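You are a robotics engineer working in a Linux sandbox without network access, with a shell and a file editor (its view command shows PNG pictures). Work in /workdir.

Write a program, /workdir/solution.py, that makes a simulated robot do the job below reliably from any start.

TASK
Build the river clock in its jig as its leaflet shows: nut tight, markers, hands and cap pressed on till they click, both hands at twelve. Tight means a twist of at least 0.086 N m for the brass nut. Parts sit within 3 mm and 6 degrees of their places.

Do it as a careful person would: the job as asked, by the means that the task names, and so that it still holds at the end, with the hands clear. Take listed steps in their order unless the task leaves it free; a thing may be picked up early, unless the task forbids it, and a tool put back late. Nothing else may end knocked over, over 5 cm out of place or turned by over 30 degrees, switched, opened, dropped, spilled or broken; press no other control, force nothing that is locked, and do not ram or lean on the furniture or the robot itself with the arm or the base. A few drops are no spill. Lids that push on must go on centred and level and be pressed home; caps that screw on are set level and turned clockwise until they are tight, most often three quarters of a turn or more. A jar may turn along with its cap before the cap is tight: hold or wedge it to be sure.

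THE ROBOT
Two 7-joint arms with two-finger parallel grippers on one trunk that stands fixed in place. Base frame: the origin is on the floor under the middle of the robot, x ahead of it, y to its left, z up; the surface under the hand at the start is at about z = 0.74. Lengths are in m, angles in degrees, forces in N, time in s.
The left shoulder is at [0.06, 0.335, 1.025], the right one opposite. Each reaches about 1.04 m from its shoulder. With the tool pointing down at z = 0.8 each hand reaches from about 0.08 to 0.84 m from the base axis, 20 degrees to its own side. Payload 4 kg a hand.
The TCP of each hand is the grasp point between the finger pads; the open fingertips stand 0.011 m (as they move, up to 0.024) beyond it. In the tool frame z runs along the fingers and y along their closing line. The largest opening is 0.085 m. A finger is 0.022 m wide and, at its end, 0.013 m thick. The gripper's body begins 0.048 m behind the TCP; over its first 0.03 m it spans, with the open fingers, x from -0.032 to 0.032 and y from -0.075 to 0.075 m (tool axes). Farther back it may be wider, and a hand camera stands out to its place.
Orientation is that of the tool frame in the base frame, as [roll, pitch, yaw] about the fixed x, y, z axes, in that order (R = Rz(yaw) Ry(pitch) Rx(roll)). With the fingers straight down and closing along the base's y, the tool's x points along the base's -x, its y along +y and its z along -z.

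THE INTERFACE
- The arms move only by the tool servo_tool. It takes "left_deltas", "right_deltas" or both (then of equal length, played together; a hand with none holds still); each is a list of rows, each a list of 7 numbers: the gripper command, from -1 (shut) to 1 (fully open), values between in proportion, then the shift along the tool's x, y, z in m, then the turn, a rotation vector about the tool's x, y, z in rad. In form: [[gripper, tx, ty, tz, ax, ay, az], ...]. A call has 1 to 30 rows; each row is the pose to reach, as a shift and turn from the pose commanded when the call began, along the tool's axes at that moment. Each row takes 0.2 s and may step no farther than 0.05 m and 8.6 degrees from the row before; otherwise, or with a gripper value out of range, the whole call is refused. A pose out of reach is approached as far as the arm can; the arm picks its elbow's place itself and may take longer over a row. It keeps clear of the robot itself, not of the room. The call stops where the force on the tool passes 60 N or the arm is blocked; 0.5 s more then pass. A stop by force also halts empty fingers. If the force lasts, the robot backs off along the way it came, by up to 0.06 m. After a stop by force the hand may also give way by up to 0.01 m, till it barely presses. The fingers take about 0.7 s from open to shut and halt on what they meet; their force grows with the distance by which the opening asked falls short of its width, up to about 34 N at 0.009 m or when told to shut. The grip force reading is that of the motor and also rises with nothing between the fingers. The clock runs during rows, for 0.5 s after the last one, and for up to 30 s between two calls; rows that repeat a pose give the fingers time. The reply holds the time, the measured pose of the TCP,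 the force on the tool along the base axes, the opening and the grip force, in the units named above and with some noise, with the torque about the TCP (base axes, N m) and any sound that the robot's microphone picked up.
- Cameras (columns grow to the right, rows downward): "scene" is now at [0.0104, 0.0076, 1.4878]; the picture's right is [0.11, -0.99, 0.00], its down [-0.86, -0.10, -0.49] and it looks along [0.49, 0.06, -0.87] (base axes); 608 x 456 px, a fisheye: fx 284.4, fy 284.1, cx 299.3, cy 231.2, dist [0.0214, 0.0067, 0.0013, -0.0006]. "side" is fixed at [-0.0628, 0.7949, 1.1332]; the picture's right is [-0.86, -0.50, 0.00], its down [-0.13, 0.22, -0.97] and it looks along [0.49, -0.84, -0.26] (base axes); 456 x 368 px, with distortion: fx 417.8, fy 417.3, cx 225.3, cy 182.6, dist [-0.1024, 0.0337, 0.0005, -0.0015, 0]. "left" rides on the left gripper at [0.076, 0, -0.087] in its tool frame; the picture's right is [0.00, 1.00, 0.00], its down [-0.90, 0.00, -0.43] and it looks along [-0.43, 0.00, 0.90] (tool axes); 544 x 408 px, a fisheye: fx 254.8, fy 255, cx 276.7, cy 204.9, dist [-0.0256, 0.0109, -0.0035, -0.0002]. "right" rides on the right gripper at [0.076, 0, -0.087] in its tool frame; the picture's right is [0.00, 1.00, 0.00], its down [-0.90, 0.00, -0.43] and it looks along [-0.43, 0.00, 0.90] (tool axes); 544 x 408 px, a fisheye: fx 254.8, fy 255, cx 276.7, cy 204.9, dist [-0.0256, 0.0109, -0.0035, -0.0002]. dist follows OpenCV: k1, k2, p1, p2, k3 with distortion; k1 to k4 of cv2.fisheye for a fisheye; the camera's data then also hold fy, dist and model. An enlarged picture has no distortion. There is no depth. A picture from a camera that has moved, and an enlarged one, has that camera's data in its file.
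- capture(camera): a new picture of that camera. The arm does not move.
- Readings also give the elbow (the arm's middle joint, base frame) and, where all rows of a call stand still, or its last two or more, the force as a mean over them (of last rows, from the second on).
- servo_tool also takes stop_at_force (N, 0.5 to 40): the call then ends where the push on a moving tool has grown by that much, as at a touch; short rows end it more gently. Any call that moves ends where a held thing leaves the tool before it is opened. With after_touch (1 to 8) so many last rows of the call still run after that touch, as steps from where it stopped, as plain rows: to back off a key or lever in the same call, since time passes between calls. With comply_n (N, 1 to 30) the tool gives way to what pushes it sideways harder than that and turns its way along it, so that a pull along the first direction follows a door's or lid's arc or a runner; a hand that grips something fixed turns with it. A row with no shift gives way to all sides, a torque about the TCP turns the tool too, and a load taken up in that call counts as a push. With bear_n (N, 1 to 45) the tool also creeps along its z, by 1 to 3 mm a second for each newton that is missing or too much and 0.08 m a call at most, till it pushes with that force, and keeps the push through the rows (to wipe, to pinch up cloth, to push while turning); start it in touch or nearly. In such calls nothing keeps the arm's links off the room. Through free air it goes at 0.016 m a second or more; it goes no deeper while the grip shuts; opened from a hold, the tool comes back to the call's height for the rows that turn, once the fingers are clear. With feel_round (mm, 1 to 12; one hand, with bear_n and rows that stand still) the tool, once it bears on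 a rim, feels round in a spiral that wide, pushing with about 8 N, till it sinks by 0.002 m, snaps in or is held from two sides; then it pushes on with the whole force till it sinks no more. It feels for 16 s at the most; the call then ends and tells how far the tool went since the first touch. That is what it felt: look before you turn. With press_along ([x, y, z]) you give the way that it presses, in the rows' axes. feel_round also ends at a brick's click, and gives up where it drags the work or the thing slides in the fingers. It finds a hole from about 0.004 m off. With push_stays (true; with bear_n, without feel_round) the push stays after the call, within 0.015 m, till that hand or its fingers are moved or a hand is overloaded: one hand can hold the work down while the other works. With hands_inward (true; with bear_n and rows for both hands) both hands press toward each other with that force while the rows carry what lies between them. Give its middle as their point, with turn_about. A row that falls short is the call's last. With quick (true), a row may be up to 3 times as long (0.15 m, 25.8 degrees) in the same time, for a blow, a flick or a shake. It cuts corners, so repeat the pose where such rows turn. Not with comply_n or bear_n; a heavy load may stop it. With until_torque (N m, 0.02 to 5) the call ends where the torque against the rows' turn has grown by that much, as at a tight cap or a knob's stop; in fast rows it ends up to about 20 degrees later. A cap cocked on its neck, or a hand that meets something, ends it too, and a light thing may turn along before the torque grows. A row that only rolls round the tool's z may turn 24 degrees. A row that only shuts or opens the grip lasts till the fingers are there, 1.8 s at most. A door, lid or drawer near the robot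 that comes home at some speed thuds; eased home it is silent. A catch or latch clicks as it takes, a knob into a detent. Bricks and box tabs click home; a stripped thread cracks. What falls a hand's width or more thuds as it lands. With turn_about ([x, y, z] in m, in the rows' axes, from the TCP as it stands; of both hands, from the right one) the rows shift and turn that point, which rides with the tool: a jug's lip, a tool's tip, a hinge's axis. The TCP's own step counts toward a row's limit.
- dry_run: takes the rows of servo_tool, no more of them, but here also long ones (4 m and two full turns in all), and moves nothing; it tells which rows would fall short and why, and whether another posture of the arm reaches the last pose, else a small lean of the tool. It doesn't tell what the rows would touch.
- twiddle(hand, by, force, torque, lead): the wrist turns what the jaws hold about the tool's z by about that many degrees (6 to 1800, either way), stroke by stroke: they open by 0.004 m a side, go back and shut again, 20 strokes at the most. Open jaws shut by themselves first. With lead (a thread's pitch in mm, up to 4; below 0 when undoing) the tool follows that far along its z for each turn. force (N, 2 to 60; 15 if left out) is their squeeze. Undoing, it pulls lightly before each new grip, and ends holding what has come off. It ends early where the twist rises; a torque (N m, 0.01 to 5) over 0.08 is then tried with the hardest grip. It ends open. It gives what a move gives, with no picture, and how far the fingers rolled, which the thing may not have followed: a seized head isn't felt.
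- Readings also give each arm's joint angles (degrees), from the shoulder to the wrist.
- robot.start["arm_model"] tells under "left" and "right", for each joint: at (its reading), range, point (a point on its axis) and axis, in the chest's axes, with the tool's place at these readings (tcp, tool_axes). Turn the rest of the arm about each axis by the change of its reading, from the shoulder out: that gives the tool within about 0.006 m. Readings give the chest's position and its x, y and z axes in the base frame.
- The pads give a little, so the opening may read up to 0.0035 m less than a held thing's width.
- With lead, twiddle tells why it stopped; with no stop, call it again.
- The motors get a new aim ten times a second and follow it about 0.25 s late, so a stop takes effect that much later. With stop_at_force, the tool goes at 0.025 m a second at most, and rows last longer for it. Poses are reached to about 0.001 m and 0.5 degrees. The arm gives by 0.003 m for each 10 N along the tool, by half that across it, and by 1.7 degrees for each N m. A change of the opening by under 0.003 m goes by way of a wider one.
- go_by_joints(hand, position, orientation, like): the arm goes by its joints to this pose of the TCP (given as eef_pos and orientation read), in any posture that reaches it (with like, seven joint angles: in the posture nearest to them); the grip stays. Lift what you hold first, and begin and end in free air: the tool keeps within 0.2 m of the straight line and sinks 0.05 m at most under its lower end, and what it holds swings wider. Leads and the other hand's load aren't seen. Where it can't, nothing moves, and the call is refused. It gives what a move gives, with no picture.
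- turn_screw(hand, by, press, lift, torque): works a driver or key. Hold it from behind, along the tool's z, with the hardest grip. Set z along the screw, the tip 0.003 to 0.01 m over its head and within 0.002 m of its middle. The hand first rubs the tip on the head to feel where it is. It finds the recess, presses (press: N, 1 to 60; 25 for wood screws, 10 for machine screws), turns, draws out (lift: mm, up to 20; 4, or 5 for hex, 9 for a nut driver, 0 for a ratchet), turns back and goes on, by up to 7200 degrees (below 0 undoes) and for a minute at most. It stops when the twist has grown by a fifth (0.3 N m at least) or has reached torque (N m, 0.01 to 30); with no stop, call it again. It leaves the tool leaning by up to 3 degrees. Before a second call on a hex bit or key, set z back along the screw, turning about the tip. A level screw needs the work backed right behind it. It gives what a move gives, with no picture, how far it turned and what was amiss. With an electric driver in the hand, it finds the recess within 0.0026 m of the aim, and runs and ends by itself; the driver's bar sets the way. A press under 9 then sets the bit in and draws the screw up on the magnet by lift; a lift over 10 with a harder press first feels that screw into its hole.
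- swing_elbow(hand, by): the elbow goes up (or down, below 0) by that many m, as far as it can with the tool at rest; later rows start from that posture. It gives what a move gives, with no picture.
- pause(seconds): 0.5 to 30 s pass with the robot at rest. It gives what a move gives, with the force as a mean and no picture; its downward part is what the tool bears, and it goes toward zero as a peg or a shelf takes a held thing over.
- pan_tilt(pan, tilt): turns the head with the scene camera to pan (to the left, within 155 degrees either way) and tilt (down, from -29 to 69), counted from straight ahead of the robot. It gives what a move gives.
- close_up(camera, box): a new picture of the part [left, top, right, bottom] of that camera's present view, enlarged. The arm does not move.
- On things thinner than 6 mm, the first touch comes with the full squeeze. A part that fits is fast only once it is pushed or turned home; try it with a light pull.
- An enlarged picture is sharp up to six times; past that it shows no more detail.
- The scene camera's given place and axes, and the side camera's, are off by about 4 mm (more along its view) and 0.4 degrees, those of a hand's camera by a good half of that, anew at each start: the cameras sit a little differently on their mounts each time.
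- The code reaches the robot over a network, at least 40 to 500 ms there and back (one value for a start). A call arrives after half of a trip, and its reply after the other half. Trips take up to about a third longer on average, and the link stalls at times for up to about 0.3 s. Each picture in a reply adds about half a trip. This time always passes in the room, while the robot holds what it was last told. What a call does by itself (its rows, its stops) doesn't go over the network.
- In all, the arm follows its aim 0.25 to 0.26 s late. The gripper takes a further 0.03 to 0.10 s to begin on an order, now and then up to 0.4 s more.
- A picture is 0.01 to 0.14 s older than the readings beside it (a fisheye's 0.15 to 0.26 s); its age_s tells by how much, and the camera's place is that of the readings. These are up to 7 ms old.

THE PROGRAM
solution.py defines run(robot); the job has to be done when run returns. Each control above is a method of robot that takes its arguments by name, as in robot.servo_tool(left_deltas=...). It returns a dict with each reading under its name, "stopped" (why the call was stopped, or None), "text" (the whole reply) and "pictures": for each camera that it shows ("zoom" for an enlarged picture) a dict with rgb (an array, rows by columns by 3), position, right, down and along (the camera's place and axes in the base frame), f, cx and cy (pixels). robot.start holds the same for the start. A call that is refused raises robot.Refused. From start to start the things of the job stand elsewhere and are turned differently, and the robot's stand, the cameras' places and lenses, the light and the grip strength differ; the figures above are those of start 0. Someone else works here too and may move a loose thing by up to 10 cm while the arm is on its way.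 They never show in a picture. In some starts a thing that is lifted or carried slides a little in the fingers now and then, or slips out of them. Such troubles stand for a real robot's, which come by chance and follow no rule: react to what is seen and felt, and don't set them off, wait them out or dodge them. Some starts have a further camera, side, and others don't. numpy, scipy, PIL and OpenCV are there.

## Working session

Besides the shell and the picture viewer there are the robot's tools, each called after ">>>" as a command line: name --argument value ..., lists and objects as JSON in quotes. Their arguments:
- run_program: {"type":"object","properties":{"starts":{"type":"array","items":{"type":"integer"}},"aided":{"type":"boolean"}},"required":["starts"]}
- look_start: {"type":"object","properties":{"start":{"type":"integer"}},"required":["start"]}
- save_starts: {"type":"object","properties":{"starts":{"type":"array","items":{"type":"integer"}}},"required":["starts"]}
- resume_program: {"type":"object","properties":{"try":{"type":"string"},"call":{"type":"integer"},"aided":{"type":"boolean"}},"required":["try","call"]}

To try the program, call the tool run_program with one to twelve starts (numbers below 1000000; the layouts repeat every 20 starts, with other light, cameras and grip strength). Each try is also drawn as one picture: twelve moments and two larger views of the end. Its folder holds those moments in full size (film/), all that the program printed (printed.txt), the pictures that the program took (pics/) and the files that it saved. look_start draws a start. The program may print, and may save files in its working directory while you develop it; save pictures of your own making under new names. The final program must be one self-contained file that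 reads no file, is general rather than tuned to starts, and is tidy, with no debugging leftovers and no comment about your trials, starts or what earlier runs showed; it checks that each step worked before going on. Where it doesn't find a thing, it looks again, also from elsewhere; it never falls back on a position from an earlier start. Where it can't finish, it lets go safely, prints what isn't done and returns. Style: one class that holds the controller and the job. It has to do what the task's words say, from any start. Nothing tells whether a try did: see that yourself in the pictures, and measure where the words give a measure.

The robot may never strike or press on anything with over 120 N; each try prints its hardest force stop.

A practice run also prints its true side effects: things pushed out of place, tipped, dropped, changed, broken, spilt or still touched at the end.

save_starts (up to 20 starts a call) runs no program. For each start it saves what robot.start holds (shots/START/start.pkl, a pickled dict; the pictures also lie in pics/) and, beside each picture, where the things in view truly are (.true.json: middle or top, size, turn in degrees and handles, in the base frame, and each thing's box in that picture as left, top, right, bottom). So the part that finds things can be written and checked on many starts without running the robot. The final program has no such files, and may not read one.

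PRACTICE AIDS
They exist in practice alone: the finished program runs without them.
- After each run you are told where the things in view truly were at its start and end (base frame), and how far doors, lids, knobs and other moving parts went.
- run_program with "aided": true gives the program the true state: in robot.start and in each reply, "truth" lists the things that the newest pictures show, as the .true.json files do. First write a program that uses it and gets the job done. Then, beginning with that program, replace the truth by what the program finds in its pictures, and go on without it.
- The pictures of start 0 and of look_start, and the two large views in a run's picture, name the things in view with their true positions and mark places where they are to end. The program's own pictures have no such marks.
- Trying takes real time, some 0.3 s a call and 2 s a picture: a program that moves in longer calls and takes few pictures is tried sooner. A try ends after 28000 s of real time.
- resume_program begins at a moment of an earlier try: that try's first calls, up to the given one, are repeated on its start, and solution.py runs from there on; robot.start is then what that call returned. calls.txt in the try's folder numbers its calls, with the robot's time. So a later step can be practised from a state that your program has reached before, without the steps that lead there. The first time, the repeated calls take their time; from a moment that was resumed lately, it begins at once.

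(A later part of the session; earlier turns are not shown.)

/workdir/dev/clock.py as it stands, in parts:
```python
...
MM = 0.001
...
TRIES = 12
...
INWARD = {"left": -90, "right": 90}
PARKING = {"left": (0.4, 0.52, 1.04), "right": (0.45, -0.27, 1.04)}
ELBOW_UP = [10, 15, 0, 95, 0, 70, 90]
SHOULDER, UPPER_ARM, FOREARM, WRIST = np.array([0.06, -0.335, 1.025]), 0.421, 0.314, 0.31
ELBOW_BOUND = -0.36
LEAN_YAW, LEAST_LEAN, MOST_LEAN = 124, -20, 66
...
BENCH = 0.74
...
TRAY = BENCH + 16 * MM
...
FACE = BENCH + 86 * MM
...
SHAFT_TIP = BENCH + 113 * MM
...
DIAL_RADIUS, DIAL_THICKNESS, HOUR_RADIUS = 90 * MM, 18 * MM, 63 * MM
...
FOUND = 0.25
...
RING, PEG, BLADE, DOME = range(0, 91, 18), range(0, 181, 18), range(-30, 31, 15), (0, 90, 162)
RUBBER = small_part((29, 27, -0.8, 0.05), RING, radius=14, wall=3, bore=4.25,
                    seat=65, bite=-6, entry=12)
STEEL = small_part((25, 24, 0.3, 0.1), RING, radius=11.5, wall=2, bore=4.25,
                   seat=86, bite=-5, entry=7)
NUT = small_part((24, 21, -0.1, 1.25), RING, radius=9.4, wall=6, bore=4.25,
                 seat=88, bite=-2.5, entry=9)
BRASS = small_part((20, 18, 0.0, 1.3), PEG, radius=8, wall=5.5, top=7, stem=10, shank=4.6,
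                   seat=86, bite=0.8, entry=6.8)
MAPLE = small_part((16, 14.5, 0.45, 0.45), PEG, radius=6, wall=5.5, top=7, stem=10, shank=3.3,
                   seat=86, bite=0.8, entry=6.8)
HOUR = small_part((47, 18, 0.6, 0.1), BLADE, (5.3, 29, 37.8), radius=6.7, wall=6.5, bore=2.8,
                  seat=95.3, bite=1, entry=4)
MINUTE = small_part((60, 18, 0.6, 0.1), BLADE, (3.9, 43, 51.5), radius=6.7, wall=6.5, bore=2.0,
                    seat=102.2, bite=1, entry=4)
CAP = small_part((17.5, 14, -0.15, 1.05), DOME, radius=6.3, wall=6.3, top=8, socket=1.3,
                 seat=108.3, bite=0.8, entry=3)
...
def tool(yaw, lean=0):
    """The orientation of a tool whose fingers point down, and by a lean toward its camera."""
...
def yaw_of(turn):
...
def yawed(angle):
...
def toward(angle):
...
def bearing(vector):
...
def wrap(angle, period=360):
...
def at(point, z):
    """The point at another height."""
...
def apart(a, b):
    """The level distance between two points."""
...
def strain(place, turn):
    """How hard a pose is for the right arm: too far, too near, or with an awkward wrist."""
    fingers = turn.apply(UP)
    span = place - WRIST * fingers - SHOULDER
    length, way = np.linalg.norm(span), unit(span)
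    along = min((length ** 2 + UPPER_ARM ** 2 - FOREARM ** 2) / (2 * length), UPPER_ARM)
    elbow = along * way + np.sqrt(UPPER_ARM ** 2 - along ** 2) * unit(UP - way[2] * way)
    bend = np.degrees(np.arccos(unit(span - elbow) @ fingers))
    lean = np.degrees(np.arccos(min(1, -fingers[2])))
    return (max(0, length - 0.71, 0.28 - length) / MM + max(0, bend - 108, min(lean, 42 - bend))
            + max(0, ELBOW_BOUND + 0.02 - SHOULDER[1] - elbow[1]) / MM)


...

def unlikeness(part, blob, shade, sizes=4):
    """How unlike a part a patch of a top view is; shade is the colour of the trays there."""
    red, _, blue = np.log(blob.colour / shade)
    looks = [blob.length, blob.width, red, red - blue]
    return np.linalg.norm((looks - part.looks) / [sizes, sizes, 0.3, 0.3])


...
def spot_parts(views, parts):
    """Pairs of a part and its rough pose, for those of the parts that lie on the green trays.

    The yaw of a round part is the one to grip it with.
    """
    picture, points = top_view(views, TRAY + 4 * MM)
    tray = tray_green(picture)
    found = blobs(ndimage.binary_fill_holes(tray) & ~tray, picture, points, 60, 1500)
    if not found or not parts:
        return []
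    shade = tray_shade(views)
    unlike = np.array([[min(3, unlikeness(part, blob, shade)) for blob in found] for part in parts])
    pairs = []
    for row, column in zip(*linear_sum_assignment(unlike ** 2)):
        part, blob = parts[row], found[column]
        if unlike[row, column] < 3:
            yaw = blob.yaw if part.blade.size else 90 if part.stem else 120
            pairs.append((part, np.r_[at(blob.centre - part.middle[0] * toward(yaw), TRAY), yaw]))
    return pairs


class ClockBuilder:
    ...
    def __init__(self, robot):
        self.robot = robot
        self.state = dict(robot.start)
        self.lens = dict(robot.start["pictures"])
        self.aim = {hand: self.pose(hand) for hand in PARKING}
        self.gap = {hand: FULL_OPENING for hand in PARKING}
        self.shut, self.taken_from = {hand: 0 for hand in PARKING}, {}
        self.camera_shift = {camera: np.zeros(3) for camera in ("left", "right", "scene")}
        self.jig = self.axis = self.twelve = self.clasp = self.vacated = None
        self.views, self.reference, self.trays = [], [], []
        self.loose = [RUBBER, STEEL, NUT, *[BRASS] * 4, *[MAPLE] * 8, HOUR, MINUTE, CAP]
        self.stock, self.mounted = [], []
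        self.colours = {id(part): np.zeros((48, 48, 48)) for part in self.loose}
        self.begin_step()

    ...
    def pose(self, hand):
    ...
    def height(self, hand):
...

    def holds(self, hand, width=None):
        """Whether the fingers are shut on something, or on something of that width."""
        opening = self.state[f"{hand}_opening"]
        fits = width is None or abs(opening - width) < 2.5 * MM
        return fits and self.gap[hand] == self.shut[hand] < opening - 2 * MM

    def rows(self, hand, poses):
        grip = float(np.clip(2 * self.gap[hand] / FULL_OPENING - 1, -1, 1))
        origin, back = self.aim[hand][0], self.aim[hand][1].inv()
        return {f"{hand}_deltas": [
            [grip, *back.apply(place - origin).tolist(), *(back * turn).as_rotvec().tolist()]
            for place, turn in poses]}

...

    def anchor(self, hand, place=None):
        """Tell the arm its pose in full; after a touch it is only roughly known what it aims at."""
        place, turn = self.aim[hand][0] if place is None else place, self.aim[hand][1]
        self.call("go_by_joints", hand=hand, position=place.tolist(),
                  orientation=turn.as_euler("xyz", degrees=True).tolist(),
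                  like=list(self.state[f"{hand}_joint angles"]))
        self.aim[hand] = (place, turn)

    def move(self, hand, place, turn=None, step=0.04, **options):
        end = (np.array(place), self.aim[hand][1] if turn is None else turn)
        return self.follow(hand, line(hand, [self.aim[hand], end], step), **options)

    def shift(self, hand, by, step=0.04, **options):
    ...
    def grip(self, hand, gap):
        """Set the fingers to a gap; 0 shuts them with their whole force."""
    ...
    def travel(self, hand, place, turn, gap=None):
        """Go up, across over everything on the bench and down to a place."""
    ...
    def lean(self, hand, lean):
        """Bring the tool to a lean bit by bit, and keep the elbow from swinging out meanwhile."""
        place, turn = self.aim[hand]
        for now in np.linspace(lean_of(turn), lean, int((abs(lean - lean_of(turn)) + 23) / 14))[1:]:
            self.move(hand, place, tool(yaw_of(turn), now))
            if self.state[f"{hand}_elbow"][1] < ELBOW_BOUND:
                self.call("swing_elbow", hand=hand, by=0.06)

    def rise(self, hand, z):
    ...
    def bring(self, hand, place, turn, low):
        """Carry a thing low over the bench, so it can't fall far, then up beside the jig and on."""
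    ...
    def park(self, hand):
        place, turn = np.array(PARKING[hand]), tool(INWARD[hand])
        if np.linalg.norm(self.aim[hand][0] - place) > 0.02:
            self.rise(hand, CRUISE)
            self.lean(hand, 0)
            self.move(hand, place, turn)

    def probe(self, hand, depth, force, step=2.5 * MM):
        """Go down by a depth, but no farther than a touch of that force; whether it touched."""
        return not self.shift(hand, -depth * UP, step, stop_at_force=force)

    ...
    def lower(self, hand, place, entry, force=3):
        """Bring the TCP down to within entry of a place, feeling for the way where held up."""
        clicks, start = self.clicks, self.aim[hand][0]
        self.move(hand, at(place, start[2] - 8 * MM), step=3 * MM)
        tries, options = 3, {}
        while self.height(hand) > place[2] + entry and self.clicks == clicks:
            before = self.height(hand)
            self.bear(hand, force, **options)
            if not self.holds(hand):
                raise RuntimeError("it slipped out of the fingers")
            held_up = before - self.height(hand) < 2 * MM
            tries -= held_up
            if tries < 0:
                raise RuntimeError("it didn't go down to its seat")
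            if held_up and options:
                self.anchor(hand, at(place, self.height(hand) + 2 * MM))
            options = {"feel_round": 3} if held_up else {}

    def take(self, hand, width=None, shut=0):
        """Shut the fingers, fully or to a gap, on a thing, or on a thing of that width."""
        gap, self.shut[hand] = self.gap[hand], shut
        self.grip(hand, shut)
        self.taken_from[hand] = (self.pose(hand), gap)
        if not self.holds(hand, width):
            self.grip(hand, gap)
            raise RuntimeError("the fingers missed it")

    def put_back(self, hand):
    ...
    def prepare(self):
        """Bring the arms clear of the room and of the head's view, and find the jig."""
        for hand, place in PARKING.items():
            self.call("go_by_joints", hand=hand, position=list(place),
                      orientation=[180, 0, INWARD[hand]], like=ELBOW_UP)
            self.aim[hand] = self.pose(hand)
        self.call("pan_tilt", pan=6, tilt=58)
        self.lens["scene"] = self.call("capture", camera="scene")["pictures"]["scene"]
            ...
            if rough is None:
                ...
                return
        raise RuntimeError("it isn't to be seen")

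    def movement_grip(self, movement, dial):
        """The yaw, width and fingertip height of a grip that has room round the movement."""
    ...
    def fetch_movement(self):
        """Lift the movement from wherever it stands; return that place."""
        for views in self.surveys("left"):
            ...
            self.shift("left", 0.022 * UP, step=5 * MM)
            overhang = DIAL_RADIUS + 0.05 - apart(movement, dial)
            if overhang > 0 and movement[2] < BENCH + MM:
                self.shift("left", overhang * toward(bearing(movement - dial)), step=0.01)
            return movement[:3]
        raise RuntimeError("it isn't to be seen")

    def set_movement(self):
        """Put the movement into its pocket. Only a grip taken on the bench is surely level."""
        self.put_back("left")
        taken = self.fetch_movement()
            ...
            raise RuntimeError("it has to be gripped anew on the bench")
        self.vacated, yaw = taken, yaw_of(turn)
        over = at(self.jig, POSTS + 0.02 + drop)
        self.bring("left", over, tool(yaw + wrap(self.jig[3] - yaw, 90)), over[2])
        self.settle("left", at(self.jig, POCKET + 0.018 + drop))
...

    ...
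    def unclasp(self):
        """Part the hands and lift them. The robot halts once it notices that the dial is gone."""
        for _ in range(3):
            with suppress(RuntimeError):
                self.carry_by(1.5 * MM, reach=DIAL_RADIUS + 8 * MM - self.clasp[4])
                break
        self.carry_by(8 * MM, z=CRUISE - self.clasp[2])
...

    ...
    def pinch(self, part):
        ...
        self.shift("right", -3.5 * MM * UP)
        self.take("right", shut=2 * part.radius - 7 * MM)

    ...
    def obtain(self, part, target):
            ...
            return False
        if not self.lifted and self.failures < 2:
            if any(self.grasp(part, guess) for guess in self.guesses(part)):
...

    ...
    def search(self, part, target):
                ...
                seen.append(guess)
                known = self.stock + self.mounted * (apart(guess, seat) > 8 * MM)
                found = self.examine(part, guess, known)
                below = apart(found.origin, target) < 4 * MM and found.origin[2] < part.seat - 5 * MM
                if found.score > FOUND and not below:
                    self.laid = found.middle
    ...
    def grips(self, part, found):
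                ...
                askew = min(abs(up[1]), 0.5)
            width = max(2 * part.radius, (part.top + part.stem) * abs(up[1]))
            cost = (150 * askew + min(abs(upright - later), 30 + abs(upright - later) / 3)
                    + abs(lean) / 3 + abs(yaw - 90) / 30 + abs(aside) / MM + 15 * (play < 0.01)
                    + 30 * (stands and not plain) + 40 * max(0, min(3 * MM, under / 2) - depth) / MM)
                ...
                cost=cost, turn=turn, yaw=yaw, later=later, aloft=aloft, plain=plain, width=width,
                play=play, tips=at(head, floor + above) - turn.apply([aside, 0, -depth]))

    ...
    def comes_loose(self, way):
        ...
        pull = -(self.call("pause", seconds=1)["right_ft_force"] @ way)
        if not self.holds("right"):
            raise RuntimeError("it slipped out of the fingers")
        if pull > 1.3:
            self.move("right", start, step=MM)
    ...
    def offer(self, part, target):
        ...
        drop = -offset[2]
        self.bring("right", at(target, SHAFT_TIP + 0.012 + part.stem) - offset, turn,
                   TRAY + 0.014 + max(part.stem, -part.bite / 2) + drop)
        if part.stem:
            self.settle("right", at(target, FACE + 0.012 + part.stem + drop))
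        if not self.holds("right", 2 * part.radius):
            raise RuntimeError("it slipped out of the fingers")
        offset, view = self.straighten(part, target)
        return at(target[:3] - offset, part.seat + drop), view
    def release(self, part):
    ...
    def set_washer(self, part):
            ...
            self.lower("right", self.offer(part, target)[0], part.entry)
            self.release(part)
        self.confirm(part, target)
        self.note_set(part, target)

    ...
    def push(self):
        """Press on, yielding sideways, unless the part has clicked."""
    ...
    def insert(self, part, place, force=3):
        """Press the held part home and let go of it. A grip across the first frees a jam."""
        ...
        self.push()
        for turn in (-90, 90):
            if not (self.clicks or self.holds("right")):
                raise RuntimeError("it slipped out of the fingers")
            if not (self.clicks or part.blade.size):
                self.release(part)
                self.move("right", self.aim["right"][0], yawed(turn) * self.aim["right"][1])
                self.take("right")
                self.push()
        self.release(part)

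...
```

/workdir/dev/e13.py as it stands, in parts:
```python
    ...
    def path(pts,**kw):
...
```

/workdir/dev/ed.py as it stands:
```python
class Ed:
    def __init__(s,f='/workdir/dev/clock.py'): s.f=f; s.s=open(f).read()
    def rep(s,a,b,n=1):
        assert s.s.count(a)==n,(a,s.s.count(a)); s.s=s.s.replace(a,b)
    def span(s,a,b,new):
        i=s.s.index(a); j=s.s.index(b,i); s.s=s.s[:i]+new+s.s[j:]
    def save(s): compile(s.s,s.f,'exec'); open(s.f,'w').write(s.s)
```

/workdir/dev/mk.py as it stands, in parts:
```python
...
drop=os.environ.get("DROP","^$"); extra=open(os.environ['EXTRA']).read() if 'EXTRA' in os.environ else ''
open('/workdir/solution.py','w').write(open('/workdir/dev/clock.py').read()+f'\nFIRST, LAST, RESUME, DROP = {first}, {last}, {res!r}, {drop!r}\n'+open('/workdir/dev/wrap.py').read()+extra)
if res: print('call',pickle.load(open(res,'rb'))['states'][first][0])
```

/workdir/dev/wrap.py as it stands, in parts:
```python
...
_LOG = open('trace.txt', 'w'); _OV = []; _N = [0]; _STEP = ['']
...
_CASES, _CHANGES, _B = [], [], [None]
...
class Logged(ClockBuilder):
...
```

```bash
cd /workdir && cat > /tmp/e9.py <<'E'
import sys; sys.path.insert(0,'/workdir/dev')
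from ed import Ed
e=Ed('/workdir/dev/clock.py')
for a,b in [("(29, 27, -0.8, 0.05)","(27, 26, -0.5, 0.13)"),("(25, 24, 0.3, 0.1)","(23.5, 23, 0.6, 0.2)"),("(24, 21, -0.1, 1.25)","(21, 19, 0.3, 1.3)"),
 ("(20, 18, 0.0, 1.3)","(17.5, 16.5, 0.45, 1.15)"),("(16, 14.5, 0.45, 0.45)","(14.5, 13, 0.75, 0.53)"),("(47, 18, 0.6, 0.1)","(45, 16, 0.9, 0.2)"),
 ("(60, 18, 0.6, 0.1)","(58, 16, 0.9, 0.2)"),("(17.5, 14, -0.15, 1.05)","(14.5, 13, 0.45, 1.1)")]: e.rep(a,b)
e.rep("def unlikeness(part, blob, shade, sizes=4):","def unlikeness(part, blob, shade, sizes=3):")
e.rep("np.array([[min(3, unlikeness(part, blob, shade)) for blob in found] for part in parts])","np.minimum(4, [[unlikeness(part, blob, shade) for blob in found] for part in parts])")
e.rep("if unlike[row, column] < 3:","if unlike[row, column] < 4:")
e.rep("if not self.lifted and self.failures < 2:","if not self.lifted and (self.failures < 2 or self.failures % 3 == 0):")
# holds
e.rep("""        self.shut, self.taken_from = {hand: 0 for hand in PARKING}, {}
""","""        self.shut, self.taken_from = {hand: 0 for hand in PARKING}, {}
        self.width = {hand: 0 for hand in PARKING}
""")
e.span("    def holds(self","    def rows(",'''    def is_shut_on_something(self, hand):
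        return self.gap[hand] == self.shut[hand] < self.state[f"{hand}_opening"] - 2 * MM

    def holds(self, hand):
        """Whether the fingers still hold what they took."""
        return (self.is_shut_on_something(hand)
                and abs(self.state[f"{hand}_opening"] - self.width[hand]) < 2.5 * MM)

    def check_hold(self, hand):
        if not self.holds(hand):
            raise RuntimeError("it slipped out of the fingers")

''')
e.rep("""            if not self.holds(hand):
                raise RuntimeError("it slipped out of the fingers")
""","""            self.check_hold(hand)
""")
e.rep("""        if not self.holds("right"):
            raise RuntimeError("it slipped out of the fingers")
        if pull > 1.3:""","""        self.width["right"] = self.state["right_opening"]
        self.check_hold("right")
        if pull > 1.3:""")
e.rep("""        if not self.holds("right"):
            raise RuntimeError("it slipped out of the fingers")
""","""        self.check_hold("right")
""")
e.rep("""        if not self.holds("right", 2 * part.radius):
            raise RuntimeError("it slipped out of the fingers")
""","""        self.check_hold("right")
""")
e.rep("""        if not self.holds(hand, width):
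            self.grip(hand, gap)
            raise RuntimeError("the fingers missed it")
""","""        self.width[hand] = width or self.state[f"{hand}_opening"]
        if not self.holds(hand):
            self.grip(hand, gap)
            raise RuntimeError("the fingers missed it")

    def unhand(self):
        \"\"\"Open fingers that have lost their part and have shut on something else, like the shaft.\"\"\"
        for hand in PARKING:
            if self.is_shut_on_something(hand) and not self.holds(hand):
                self.grip(hand, self.state[f"{hand}_opening"] + 8 * MM)
""")
e.rep("""            try:
                step()
""","""            try:
                self.unhand()
                step()
""")
e.rep("""        self.take("right", shut=2 * part.radius - 7 * MM)""","""        self.take("right", 2 * part.radius, shut=2 * part.radius - 7 * MM)""")
# insert
e.span("        for turn in (-90, 90):\n            if not (self.clicks or self.holds","        self.release(part)\n\n    def press",'''        for turn in (-90, 90):
            if self.clicks or part.blade.size or self.height("right") < place[2]:
                break
            self.check_hold("right")
            self.release(part)
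            self.move("right", self.aim["right"][0], yawed(turn) * self.aim["right"][1])
            self.take("right", 2 * part.radius)
            self.push()
''')
# movement
e.rep("""wherever it stands; return that place.""","""wherever it stands; return its pose there, or clear of the dial.""")
e.span("            overhang = DIAL_RADIUS + 0.05","        raise RuntimeError(\"it isn't to be seen\")\n\n    def set_movement",'''            overhang = DIAL_RADIUS + 0.05 - apart(movement, dial)
            if overhang > 0 and movement[2] < BENCH + MM:
                away = overhang * toward(bearing(movement - dial))
                (place, turn), gap = self.taken_from["left"]
                self.taken_from["left"] = ((place + away, turn), gap)
                self.shift("left", away, step=0.01)
                movement[:3] += away
            return movement
''')
e.rep("""        self.vacated, yaw = taken, yaw_of(turn)
""","""        self.vacated = taken[:3]
""")
e.rep("tool(yaw + wrap(self.jig[3] - yaw, 90)), over[2])","yawed(wrap(self.jig[3] - taken[3], 90)) * turn, over[2])")
# search
e.rep("""                known = self.stock + self.mounted * (apart(guess, seat) > 8 * MM)
""","""                known = self.stock + [(kind, pose) for kind, pose in self.mounted
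                                      if max(apart(guess, seat), apart(pose, target)) > 8 * MM]
""")
e.rep("if found.score > FOUND and not below:","if found.score > 2 * FOUND and found.middle[2] > BENCH - 8 * MM and not below:")
e.rep("""            width = max(2 * part.radius, (part.top + part.stem) * abs(up[1]))
""","""            width = max(2 * part.radius, (part.top + part.stem) * abs(up[1]))
            across = up[1] * part.stem / 2
""")
e.rep("turn.apply([aside, 0, -depth]))","turn.apply([aside, across, -depth]))")
# elbow
e.rep('''    def anchor(self, hand, place=None):
        """Tell the arm its pose in full; after a touch it is only roughly known what it aims at."""
''','''    def anchor(self, hand, place=None, swing=0):
        """Tell the arm its pose in full; after a touch it is only roughly known what it aims at."""
''')
e.rep('''                  like=list(self.state[f"{hand}_joint angles"]))''','''                  like=(self.state[f"{hand}_joint angles"] + swing * np.eye(7)[0]).tolist())''')
e.rep('''            if self.state[f"{hand}_elbow"][1] < ELBOW_BOUND:
                self.call("swing_elbow", hand=hand, by=0.06)
''','''            for _ in range(3):
                if self.state[f"{hand}_elbow"][1] < ELBOW_BOUND:
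                    self.anchor(hand, swing=40)
''')
e.rep("ELBOW_BOUND = -0.36","ELBOW_BOUND = -0.33")
e.rep("max(0, ELBOW_BOUND + 0.02 - SHOULDER[1] - elbow[1])","max(0, ELBOW_BOUND - 0.01 - SHOULDER[1] - elbow[1])")
e.save()
E
python3 /tmp/e9.py; cat > /tmp/t2.py <<'E'
def run(robot):
    b=_B[0]=Logged(robot)
    call=b.call
    def c(control,**kw):
        r=call(control,**kw); print(control[:5],np.round(b.state['right_elbow'],3),np.round(b.state['right_joint angles']).astype(int),*[l[:60] for l in r['text'].split('\n') if 'leant' in l],file=_LOG); return r
    for hand, place in PARKING.items():
        b.call("go_by_joints", hand=hand, position=list(place), orientation=[180, 0, INWARD[hand]], like=ELBOW_UP); b.aim[hand] = b.pose(hand)
    b.call=c
    for p,yaw,lean in (((0.41,-0.102,0.83),82,50),((0.39,-0.07,0.83),75,50),((0.507,0.024,0.865),124,66),((0.52,-0.37,0.83),90,9)):
        print('POSE',p,yaw,lean,file=_LOG)
        try:
            b.travel('right',np.array(p),tool(yaw,lean),0.02); b.park('right')
        except Exception as e: print(repr(e),file=_LOG); b.aim['right']=b.pose('right'); b.park('right')
    _LOG.flush()
E
EXTRA=/tmp/t2.py python3 dev/mk.py; cat /tmp/a.txt
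```

```text
(no output)
```

>>> run_program --starts '[4]'

```text
start 4: the program ran to its end; ended at 85 s after 54 calls; force stops 0; side effects: none; picture: runs/048_start4/film.png
truly, at the start (base frame, m): clock movement middle [0.38, 0.289, 0.772], turned -98.0 degrees; river dial middle [0.546, 0.268, 0.799], turned -111.0 degrees; rubber washer middle [0.614, -0.104, 0.757], turned -89.0 degrees; steel washer middle [0.55, -0.104, 0.757], turned -89.0 degrees; brass hour marker middle [0.375, -0.071, 0.755], turned -98.0 degrees; maple hour marker middle [0.37, -0.108, 0.755], turned -98.0 degrees; maple hour marker middle [0.364, -0.146, 0.755], turned -98.0 degrees; brass hour marker middle [0.358, -0.183, 0.755], turned -98.0 degrees; maple hour marker middle [0.353, -0.221, 0.755], turned -98.0 degrees; maple hour marker middle [0.347, -0.259, 0.755], turned -98.0 degrees; brass hour marker middle [0.417, -0.077, 0.755], turned -98.0 degrees; maple hour marker middle [0.411, -0.114, 0.755], turned -98.0 degrees; maple hour marker middle [0.406, -0.152, 0.755], turned -98.0 degrees; brass hour marker middle [0.4, -0.189, 0.755], turned -98.0 degrees; maple hour marker middle [0.394, -0.227, 0.755], turned -98.0 degrees; maple hour marker middle [0.389, -0.265, 0.755], turned -98.0 degrees
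truly, at the end (base frame, m): clock movement middle [0.38, 0.289, 0.772], turned -98.0 degrees; river dial middle [0.546, 0.268, 0.799], turned -111.0 degrees; rubber washer middle [0.614, -0.104, 0.757], turned -89.0 degrees; steel washer middle [0.55, -0.104, 0.757], turned -89.0 degrees; brass hour marker middle [0.375, -0.071, 0.755], turned -98.0 degrees; maple hour marker middle [0.37, -0.108, 0.755], turned -98.0 degrees; maple hour marker middle [0.364, -0.146, 0.755], turned -98.0 degrees; brass hour marker middle [0.358, -0.183, 0.755], turned -98.0 degrees; maple hour marker middle [0.353, -0.221, 0.755], turned -98.0 degrees; maple hour marker middle [0.347, -0.259, 0.755], turned -98.0 degrees; brass hour marker middle [0.417, -0.077, 0.755], turned -98.0 degrees; maple hour marker middle [0.411, -0.114, 0.755], turned -98.0 degrees; maple hour marker middle [0.406, -0.152, 0.755], turned -98.0 degrees; brass hour marker middle [0.4, -0.189, 0.755], turned -98.0 degrees; maple hour marker middle [0.394, -0.227, 0.755], turned -98.0 degrees; maple hour marker middle [0.389, -0.265, 0.755], turned -98.0 degrees
```

```bash
cd /workdir && grep -v -E "^[0-9]+ t" runs/048_start4/trace.txt; cat /tmp/a.txt
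```

```text
POSE (0.41, -0.102, 0.83) 82 50
servo [ 0.209 -0.25   1.411] [ 30  24  -4 103   2  54  47]
servo [ 0.196 -0.293  1.423] [ 18  20  -9 112 -10  42  62]
servo [ 0.2   -0.34   1.422] [ -1  20 -22 118 -27  34  85]
go_by [ 0.188 -0.298  1.424] [ 17  18   1 118 -38  39  94]
servo [ 0.21  -0.345  1.418] [ -4  21 -14 124 -56  37 120]
go_by [ 0.208 -0.318  1.419] [  7  20  -1 125 -61  42 124]
servo [ 0.247 -0.368  1.401] [-10  27 -11 129 -74  46 147]
go_by [ 0.247 -0.335  1.403] [  0  27   2 129 -77  53 149]
go_by [ 0.25  -0.301  1.401] [ 10  27  16 130 -78  59 150]
servo [ 0.337 -0.291  1.337] [  9  42  14 132 -91  59 170]
servo [ 0.247 -0.298  1.4  ] [ 11  27  16 130 -78  58 150]
go_by [ 0.254 -0.301  1.4  ] [ 10  27  16 130 -78  58 150]
servo [ 0.202 -0.283  1.416] [ 20  21  17 125 -66  48 129]
servo [ 0.173 -0.244  1.422] [ 40  19  31 120 -50  46 107]
servo [ 0.16  -0.206  1.416] [ 54  22  38 112 -33  49  85]
servo [ 0.156 -0.161  1.398] [ 63  27  42 104 -21  57  70]
servo [ 0.146 -0.253  1.429] [ 46  16  49  94 -12  76  95]
POSE (0.39, -0.07, 0.83) 75 50
servo [ 0.14  -0.148  1.396] [ 68  28  43 104 -22  58  59]
servo [ 0.14  -0.197  1.416] [ 61  21  38 114 -32  46  71]
servo [ 0.145 -0.246  1.424] [ 47  17  28 123 -49  38  93]
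servo [ 0.174 -0.279  1.427] [ 26  17  13 131 -75  37 125]
servo [ 0.228 -0.291  1.411] [ 14  24  10 138 -94  50 155]
servo [ 0.327 -0.231  1.336] [  21   42   20  140 -108   63  176]
servo [ 0.219 -0.269  1.409] [ 23  24  22 138 -93  55 154]
go_by [ 0.221 -0.267  1.408] [ 23  24  21 138 -94  55 154]
servo [ 0.171 -0.268  1.428] [ 32  18  21 132 -76  40 127]
servo [ 0.146 -0.234  1.425] [ 51  17  34 123 -52  39  96]
servo [ 0.134 -0.189  1.419] [ 65  22  44 114 -34  47  74]
servo [ 0.132 -0.138  1.392] [ 71  28  47 104 -24  58  61]
servo [ 0.146 -0.246  1.431] [ 48  16  51  94 -13  76  96]
POSE (0.507, 0.024, 0.865) 124 66
servo [ 0.235 -0.089  1.323] [ 55  44  33  71 -24  72 102]
servo [ 0.268 -0.132  1.328] [ 45  43  27  72 -32  73 110]
servo [ 0.303 -0.159  1.325] [ 36  45  22  72 -42  78 119]
servo [ 0.343 -0.193  1.302] [ 27  49  16  71 -49  83 126]
servo [ 0.385 -0.222  1.268] [ 19  54  11  69 -56  89 131]
servo [ 0.418 -0.244  1.23 ] [ 14  61   7  66 -62  96 134]
servo [ 0.433 -0.245  1.198] [ 14  66   6  66 -61  93 138]
servo [ 0.416 -0.245  1.232] [ 14  60   6  67 -62  95 135]
go_by [ 0.42  -0.254  1.231] [ 13  61   4  67 -60  94 134]
servo [ 0.385 -0.229  1.273] [ 18  54   8  69 -54  88 130]
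servo [ 0.348 -0.202  1.306] [ 25  48  13  71 -48  81 125]
servo [ 0.309 -0.173  1.324] [ 33  44  18  72 -39  76 118]
servo [ 0.272 -0.135  1.332] [ 44  43  25  72 -31  73 110]
servo [ 0.238 -0.101  1.328] [ 54  43  30  71 -21  71 101]
servo [ 0.148 -0.251  1.429] [ 45  16  47  94 -12  76  95]
POSE (0.52, -0.37, 0.83) 90 9
servo [ 0.276 -0.251  1.377] [ 22  32  42  96 -24  61 117]
servo [ 0.286 -0.284  1.378] [ 13  32  38  95 -31  65 125]
servo [ 0.33  -0.282  1.346] [ 11  40  35 101 -38  54 133]
servo [ 0.284 -0.279  1.376] [ 14  32  39  95 -31  66 126]
go_by [ 0.282 -0.286  1.38 ] [ 13  32  36  95 -30  65 124]
servo [ 0.27  -0.258  1.382] [ 21  32  40  96 -23  61 116]
servo [ 0.148 -0.268  1.432] [ 41  14  41  95 -10  75  92]
0 good 78 [0.55 0.57 0.59 0.6  0.62] 
 bad ['40:4#0 RUB s0.15 d19 t36/0', '42:9#17 MAP s0.50 d14 t162/2', '46:13#3 STE s0.20 d6 t36/0', '46:16#10 CAP s0.75 d1 t150/66', '46:16#11 CAP s0.76 d2 t156/108', '47:1009#85 MAP s0.62 d6 t72/76'] 
 false [(0.35, '047:1009#115'), (0.39, '042:9#11'), (0.4, '042:9#13'), (0.43, '042:9#12'), (0.72, '047:1009#1'), (0.76, '047:1009#87')]

real	5m21.863s
user	4m59.647s
sys	0m0.651s
```

```bash
cd /workdir && cat > /tmp/e10.py <<'E'
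import sys; sys.path.insert(0,'/workdir/dev')
from ed import Ed
e=Ed('/workdir/dev/clock.py')
e.span("    def anchor(self","    def move(self",'''    def anchor(self, hand, place=None, like=None):
        """Tell the arm its pose in full; after a touch it is only roughly known what it aims at."""
        place, turn = self.aim[hand][0] if place is None else place, self.aim[hand][1]
        self.call("go_by_joints", hand=hand, position=place.tolist(),
                  orientation=turn.as_euler("xyz", degrees=True).tolist(),
                  like=like or list(self.state[f"{hand}_joint angles"]))
        self.aim[hand] = (place, turn)

''')
e.rep("""                    self.anchor(hand, swing=40)
""","""                    shoulder, *others = self.state[f"{hand}_joint angles"]
                    self.anchor(hand, like=[shoulder + 40, *others])
""")
e.rep("""            self.move(hand, place, turn)

    def probe""","""            self.move(hand, place, turn)
            if self.state[f"{hand}_joint angles"][0] > 35:
                self.anchor(hand, like=ELBOW_UP)

    def probe""")
e.rep("""        self.bring("right", at(target, SHAFT_TIP + 0.012 + part.stem) - offset, turn,
                   TRAY + 0.014 + max(part.stem, -part.bite / 2) + drop)
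        if part.stem:
""","""        way = np.linspace(self.aim["right"][0], target[:3], 40)
        over_shaft = min(apart(point, self.axis) for point in way) < 0.035
        top = SHAFT_TIP if over_shaft else FACE + 2 * MM
        self.bring("right", at(target, top + 0.012 + part.stem) - offset, turn,
                   TRAY + 0.014 + max(part.stem, -part.bite / 2) + drop)
        if part.stem and over_shaft:
""")
e.save()
E
python3 /tmp/e10.py; grep -h "park" runs/047_start1003/trace.txt | head; grep -E "^(1|2) t" runs/048_start4/trace.txt | head -3; grep -i "joint angles" runs/047_start1003/calls.txt | head -2; head -c 600 runs/047_start1003/calls.txt
cat > /tmp/t.py <<'E'
import os
_n = int(os.getcwd().split('start')[-1]) if 'start' in os.getcwd() else 0
if _n < 1000:
    GO_ON = True; TRIES = 7
    DROP = '^marker' if _n % 2 else '^(hour hand|minute hand|cap)$'
    DROPS.update({'hour hand': 2, 'minute hand': 2, 'cap': 2})
    _steps = Logged.steps
    def _sel(self):
        s = _steps(self)
        return s[:3] + s[4:6] + (s[9:11] + s[13:21] if _n % 2 else s[9:])
    Logged.steps = _sel
    _attempt = Logged.attempt
    def _att(self, name, step):
        if self.state['t'] > 1900 and not name.startswith('clear'): return False
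        return _attempt(self, name, step)
    Logged.attempt = _att
E
EXTRA=/tmp/t.py python3 dev/mk.py
```

```text
28 t61.6 rise<park l [463.9 69.2 916.1] 180.1,-0.2,-90.5 F[-0.4 -0.1 -0.6] op68.1
30 t66.6 park<set_movement l [402.1 519.7 1041.0] 180.2,0.3,-90.1 F[0.0 -0.3 -0.5] op68.1
38 t78.2 park<head_views r [449.9 -268.9 1041.3] 180.0,0.0,90.1 F[-0.5 0.3 -1.3] op29.9
62 t125.0 rise<park r [464.7 71.2 915.5] 180.1,0.1,89.9 F[0.1 -0.7 0.4] op48.3
64 t128.8 park<fetch_dial r [449.3 -269.5 1038.0] 180.1,0.0,89.8 F[-1.1 -0.4 0.5] op48.3
91 t208.0 lean<park l [425.8 182.7 931.6] 180.1,-11.1,-70.2 F[1.3 -0.7 -0.2] op35.5
92 t209.1 lean<park l [425.4 181.6 932.0] 180.2,-0.2,-70.2 F[-0.1 -0.2 -0.1] op35.5
93 t211.8 park<set_dial l [399.3 520.9 1039.8] 179.7,-0.1,-89.7 F[-0.9 0.3 -0.6] op35.5
98 t220.4 park<head_views r [448.6 -271.6 1040.4] 179.8,0.1,90.2 F[-0.5 0.4 -0.2] op30.2
462 t1100.9 rise<park r [465.7 69.0 915.6] 179.9,0.0,-0.1 F[0.0 -0.5 0.5] op33.4
1 t3.0 run<<module> l [398.9 521.2 1039.3] 179.9,-0.1,-90.0 F[-0.9 -0.5 0.1] op85.3 ELBOW [0.2464, -0.4338, 1.3875]
2 t6.8 run<<module> r [450.8 -269.5 1041.4] 180.1,-0.1,90.1 F[0.0 0.2 0.2] op85.3
1 3.1 s go_by_joints
2 15.7 s go_by_joints
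3 17.1 s pan_tilt
4 17.3 s capture
5 17.7 s close_up
6 18.1 s close_up
7 18.4 s close_up
8 23.7 s servo_tool
9 23.9 s close_up
10 25.3 s servo_tool
11 25.6 s close_up
12 27.2 s servo_tool
13 27.4 s close_up
14 28.1 s close_up
15 35.7 s servo_tool
16 35.9 s close_up
17 40.5 s servo_tool
18 42.3 s servo_tool
19 44.1 s servo_tool
20 46.0 s servo_tool
21 47.0 s go_by_joints
22 50.3 s servo_tool
23 52.3 s servo_tool
24 53.6 s servo_tool
25 57.4 s servo_tool
26 58.4 s go_by_joints
27 59.5 s servo_tool
28 61.6 s servo_tool
29 62.7 s go_by_joints
30 66.6 s se
```

```bash
cd /workdir; ls -la; ls dev; wc -l dev/clock.py solution.py; cat /tmp/t.py; cat dev/wrap.py
```

```text
total 128
drwxr-xr-x   8 agent agent  4096 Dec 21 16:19 .
drwxr-xr-x  22 root  root   4096 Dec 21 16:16 ..
drwxr-xr-x   2 agent agent  4096 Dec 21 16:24 __pycache__
drwxr-xr-x   2 agent agent  4096 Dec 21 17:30 dev
drwxr-xr-x   2 agent agent  4096 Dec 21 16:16 pics
drwxr-xr-x 106 agent agent  4096 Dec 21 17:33 runs
drwxr-xr-x  22 agent agent  4096 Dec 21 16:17 shots
-rw-r--r--   1 agent agent 95344 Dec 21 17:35 solution.py
drwxr-xr-x   3 agent agent  4096 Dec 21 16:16 start0
an3.py
an5.py
arm_model.pkl
ba0.py
base.py
bias.py
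cases.py
clock.py
clock_v1.py
clock_v2.py
clock_v3.py
clock_v4.py
clock_v5.py
e1.py
e10.py
e11.py
e12.py
e13.py
e14.py
e15.py
e2.py
e3.py
e4.py
e5.py
e6.py
e7.py
e8.py
e9.py
ed.py
feat.py
kin.py
meas.py
mk.py
mont.py
mstat.py
ov.py
s.py
st.py
tr.sh
tv.py
vis.py
wrap.py
  1800 dev/clock.py
  1940 solution.py
  3740 total
import os
_n = int(os.getcwd().split('start')[-1]) if 'start' in os.getcwd() else 0
if _n < 1000:
    GO_ON = True; TRIES = 7
    DROP = '^marker' if _n % 2 else '^(hour hand|minute hand|cap)$'
    DROPS.update({'hour hand': 2, 'minute hand': 2, 'cap': 2})
    _steps = Logged.steps
    def _sel(self):
        s = _steps(self)
        return s[:3] + s[4:6] + (s[9:11] + s[13:21] if _n % 2 else s[9:])
    Logged.steps = _sel
    _attempt = Logged.attempt
    def _att(self, name, step):
        if self.state['t'] > 1900 and not name.startswith('clear'): return False
        return _attempt(self, name, step)
    Logged.attempt = _att


# ================= development wrapper =================
import pickle as _pk, sys as _sys, traceback as _tb, re as _re
_LOG = open('trace.txt', 'w'); _OV = []; _N = [0]; _STEP = ['']
def _log(*a): print(*a, file=_LOG); _LOG.flush()
def _r(v, k=1000): return '[' + ' '.join(f'{x*k:.1f}' for x in v) + ']'
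_fit = fit
def fit(view, outline, guess, spans, step):
    pose, score = _fit(view, outline, guess, spans, step)
    f = _sys._getframe(1); name = f.f_code.co_name
    if name == 'fit_solid':
        if 'finer' not in f.f_locals: return pose, score
        guess = f.f_locals['guess']; f = f.f_back; name = f.f_code.co_name
    if name in ('see', 'fit_dial', 'see_dial'): name += '<' + f.f_back.f_code.co_name
    _log(f'    FIT#{len(_OV)} {name} score {score:.2f} at {_r(pose[:3])} yaw {pose[3]:.1f} d {_r(pose[:3]-np.array(guess)[:3])} {pose[3]-guess[3]:.1f}')
    uv = project(view, placed(outline, np.array([pose])))[0, :, 0]
    c = (uv.min(0)+uv.max(0))/2; r = np.ptp(uv, axis=0).max()*0.75+25
    A = np.array([[160/r, 0, 160-160/r*c[0]], [0, 160/r, 160-160/r*c[1]]])
    im = cv2.warpAffine(view.rgb, A, (320, 320), flags=cv2.INTER_AREA)
    for p in uv @ A[:, :2].T + A[:, 2]: cv2.circle(im, tuple(np.round(p*16).astype(int)), 14, (255, 0, 255), -1, cv2.LINE_AA, 4)
    _OV.append((f'{len(_OV)} {_STEP[0]} {name.split("<")[-1]} {score:.2f}', cv2.imencode('.jpg', im[..., ::-1])[1].tobytes()))
    return pose, score
_NAMES = {id(v): k for k, v in list(globals().items()) if isinstance(v, SimpleNamespace)}
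_TRUE = dict(RUBBER='rubber', STEEL='steel', NUT='nut', BRASS='brass hour', MAPLE='maple', HOUR='hour hand', MINUTE='minute', CAP='cap')
_CASES, _CHANGES, _B = [], [], [None]
def _pack(v): return {**vars(v), 'rgb': cv2.imencode('.jpg', v.rgb, [1, 95])[1]}
def _unpack(v): return SimpleNamespace(**{**v, 'rgb': cv2.imdecode(v['rgb'], 1)})
def _things():
    th = _B[0].state.get('truth') or []
    return th['things'] if isinstance(th, dict) else th
_fit_tumbled = fit_tumbled
def fit_tumbled(views, part, colours, guess, known):
    f = _fit_tumbled(views, part, colours, guess, known); name = _NAMES[id(part)]
    th = sorted([t for t in _things() if _TRUE[name] in t['name']], key=lambda t: apart(t['centre'], guess))[:1]
    _log(f'    TUMBLED#{len(_CASES)} {name} ev {f.evidence:.0f} score {f.score:.2f} guess {_r(guess)} at {_r(f.middle)} yaw {f.yaw:.0f} tilt {f.tilt:.0f}', *[f"TRUE {_r(t['centre'])} {t['yaw']} {t['tilt']}" for t in th])
    _CASES.append(dict(part=name, guess=guess, views=[_pack(v) for v in views], found=vars(f), truth=th, step=_STEP[0], colours=colours.astype('f2'), known=[(_NAMES[id(p)], q) for p, q in known])); return f
_spot_changes = spot_changes
def spot_changes(view, earlier, known):
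    out = _spot_changes(view, earlier, known); _log('    CHANGES', *[_r(p.centre[:2]) for p in out][:8])
    _CHANGES.append(dict(view=_pack(view), earlier=_pack(earlier), known=[(_NAMES[id(p)], q) for p, q in known], step=_STEP[0])); return out
class Logged(ClockBuilder):
    seen = []
    def call(self, control, **kw):
        _N[0] += 1; reply = super().call(control, **kw)
        if 't' in reply and control != 'dry_run' and (_sys._getframe(1).f_code.co_name != 'anchor' or reply['stopped']):
            h = kw.get('hand') or ('left' if 'left_deltas' in kw else 'right'); s = self.state
            f = _sys._getframe(1); names = []
            while f and f.f_code.co_name != 'attempt': names.append(f.f_code.co_name); f = f.f_back
            extra = [l[:110] for l in reply['text'].split('\n') if not l.startswith(('t:', 'left_', 'right_', 'chest', 'head', 'stops so far', 'truth', 'hardest')) and 'joints allow' not in l]
            extra = [_re.sub(r'the force on the tool changed.*', 'touch', e).replace('the commanded pose is now', '') for e in extra if e]
            o = s[h+'_orientation']
            if 'left_deltas' in kw and 'right_deltas' in kw:
                extra = [f"| r {_r(s['right_eef_pos'])} F{_r(s['right_ft_force'],1)}"] + extra
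            _log(f"{_N[0]} t{s['t']} {'<'.join([n for n in names if n not in ("follow","move","carry","_c")][:2])} {h[0]} {_r(s[h+'_eef_pos'])} {o[0]%360:.1f},{o[1]:.1f},{o[2]:.1f} F{_r(s[h+'_ft_force'],1)} op{s[h+'_opening']*1000:.1f}", *extra, *([f"ELBOW {s['right_elbow']}"] if s['right_elbow'][1] < -0.36 else []))
        return reply
    def look(self, camera, point, half):
        v = super().look(camera, point, half)
        self.seen.append((_N[0], _STEP[0], {k: x for k, x in vars(v).items() if k != 'rgb'})); return v
    def plan_grip(self, part, found):
        g = super().plan_grip(part, found); lean = -g.turn.as_euler('xyz', degrees=True)[1]
        _log(f'    PLAN cost {g.cost:.0f} yaw {g.yaw:.0f} lean {lean:.0f} later {g.later:.0f} tips {_r(g.tips)} plain {g.plain} ground {self.ground(found.middle):.3f}'); return g
    countdown = None
    def arm_drop(self, hand, most):
        if self.dropped.count(_STEP[0]) < DROPS.get(_STEP[0], 1) and _re.search(DROP, _STEP[0]):
            self.dropped = self.dropped + (_STEP[0],); rng = np.random.default_rng(int(self.state['t'] * 10)); self.drop_hand = hand
            self.countdown = int(rng.integers(2, 5) if rng.random() < 0.15 else rng.integers(5, most))
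    def offer(self, part, target):
        self.arm_drop('right', 38 if part.stem else 30)
        return super().offer(part, target)
    def bring(self, hand, *a):
        if hand == 'left': self.arm_drop('left', 30)
        return super().bring(hand, *a)
    dropped = ()
    def follow(self, hand, poses, **options):
        if self.countdown is not None and hand == self.drop_hand:
            if self.countdown >= len(poses) and not options: self.countdown -= len(poses)
            else:
                n = 0 if options else self.countdown; self.countdown = None
                if n > 20: super().follow(hand, poses[:n - 5]); poses, n = poses[n - 5:], 5
                poses = (list(poses) + [poses[-1]] * 4)[:n + 4]; rows = self.rows(hand, poses)
                for row in rows[hand + '_deltas'][n:]: row[0] = 2 * (self.state[hand + '_opening'] + 0.008) / FULL_OPENING - 1
                _log('    DROP at', _r(poses[n][0])); self.call('servo_tool', **rows); self.aim[hand] = poses[-1]
                self.gap[hand] = self.state[hand + '_opening']; self.rise(hand, self.aim[hand][0][2] + 0.02 + 0.05 * (hand == 'left')); self.grip(hand, 0)
                raise RuntimeError('forced drop')
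        return super().follow(hand, poses, **options)
    def steps(self):
        return super().steps()[FIRST:LAST]
    def attempt(self, name, step):
        self.count = getattr(self, 'count', -1) + 1; _STEP[0] = name
        d = {k: v for k, v in vars(self).items() if k not in ('robot', 'lens', 'views', 'reference')}
        d['state'] = {k: v for k, v in self.state.items() if k not in ('pictures', 'truth')}
        d['loose'] = [_NAMES[id(p)] for p in self.loose]
        for k in ('stock', 'mounted'): d[k] = [(_NAMES[id(p)], q) for p, q in d[k]]
        d['colours'] = {_NAMES[k]: c.astype('f2') if c.any() else 0 for k, c in self.colours.items()}
        if self.count < 7 or self.count == FIRST: REFS[self.count] = ([_pack(v) for v in self.views], [[_pack(v) for v in g] for g in self.reference])
        STATES[self.count] = (_N[0], _pk.dumps(d))
        _log(f'== step {self.count} {name} after call {_N[0]}')
        def traced():
            try: step()
            except Exception as e:
                _log('!! ', name, repr(e))
                raise
        ok = super().attempt(name, traced)
        if not ok and GO_ON and name.startswith(('rubber', 'steel', 'nut', 'marker', 'hour', 'minute', 'cap')):
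            print('SKIPPED', name); super().attempt('clear', partial(self.put_back, 'right')); return True
        return ok
STATES, REFS = {}, {}; GO_ON = False; DROPS = {}
def restore(robot):
    old = _pk.load(open(RESUME, 'rb')); b = Logged.__new__(Logged); _N[0], d = old['states'][FIRST]; vars(b).update(_pk.loads(d))
    views, ref = old['refs'][max(k for k in old['refs'] if k <= FIRST)]
    b.robot, b.lens, b.views, b.reference = robot, old['lens'], [_unpack(v) for v in views], [[_unpack(v) for v in g] for g in ref]; b.count -= 1
    b.loose = [globals()[n] for n in b.loose]
    b.colours = {id(globals()[k]): np.zeros((48, 48, 48)) + c for k, c in b.colours.items()}
    for k in ('stock', 'mounted'): setattr(b, k, [(globals()[n], q) for n, q in getattr(b, k)])
    return b
def run(robot):
    b = _B[0] = restore(robot) if RESUME else Logged(robot)
    try: b.build()
    except Exception: print(_tb.format_exc()[-900:])
    print('t', b.state.get('t'), 'calls', _N[0])
    _pk.dump(dict(states=STATES, refs=REFS, lens=b.lens, ov=_OV, seen=b.seen, cases=_CASES, changes=_CHANGES), open('dev.pkl', 'wb'))
```

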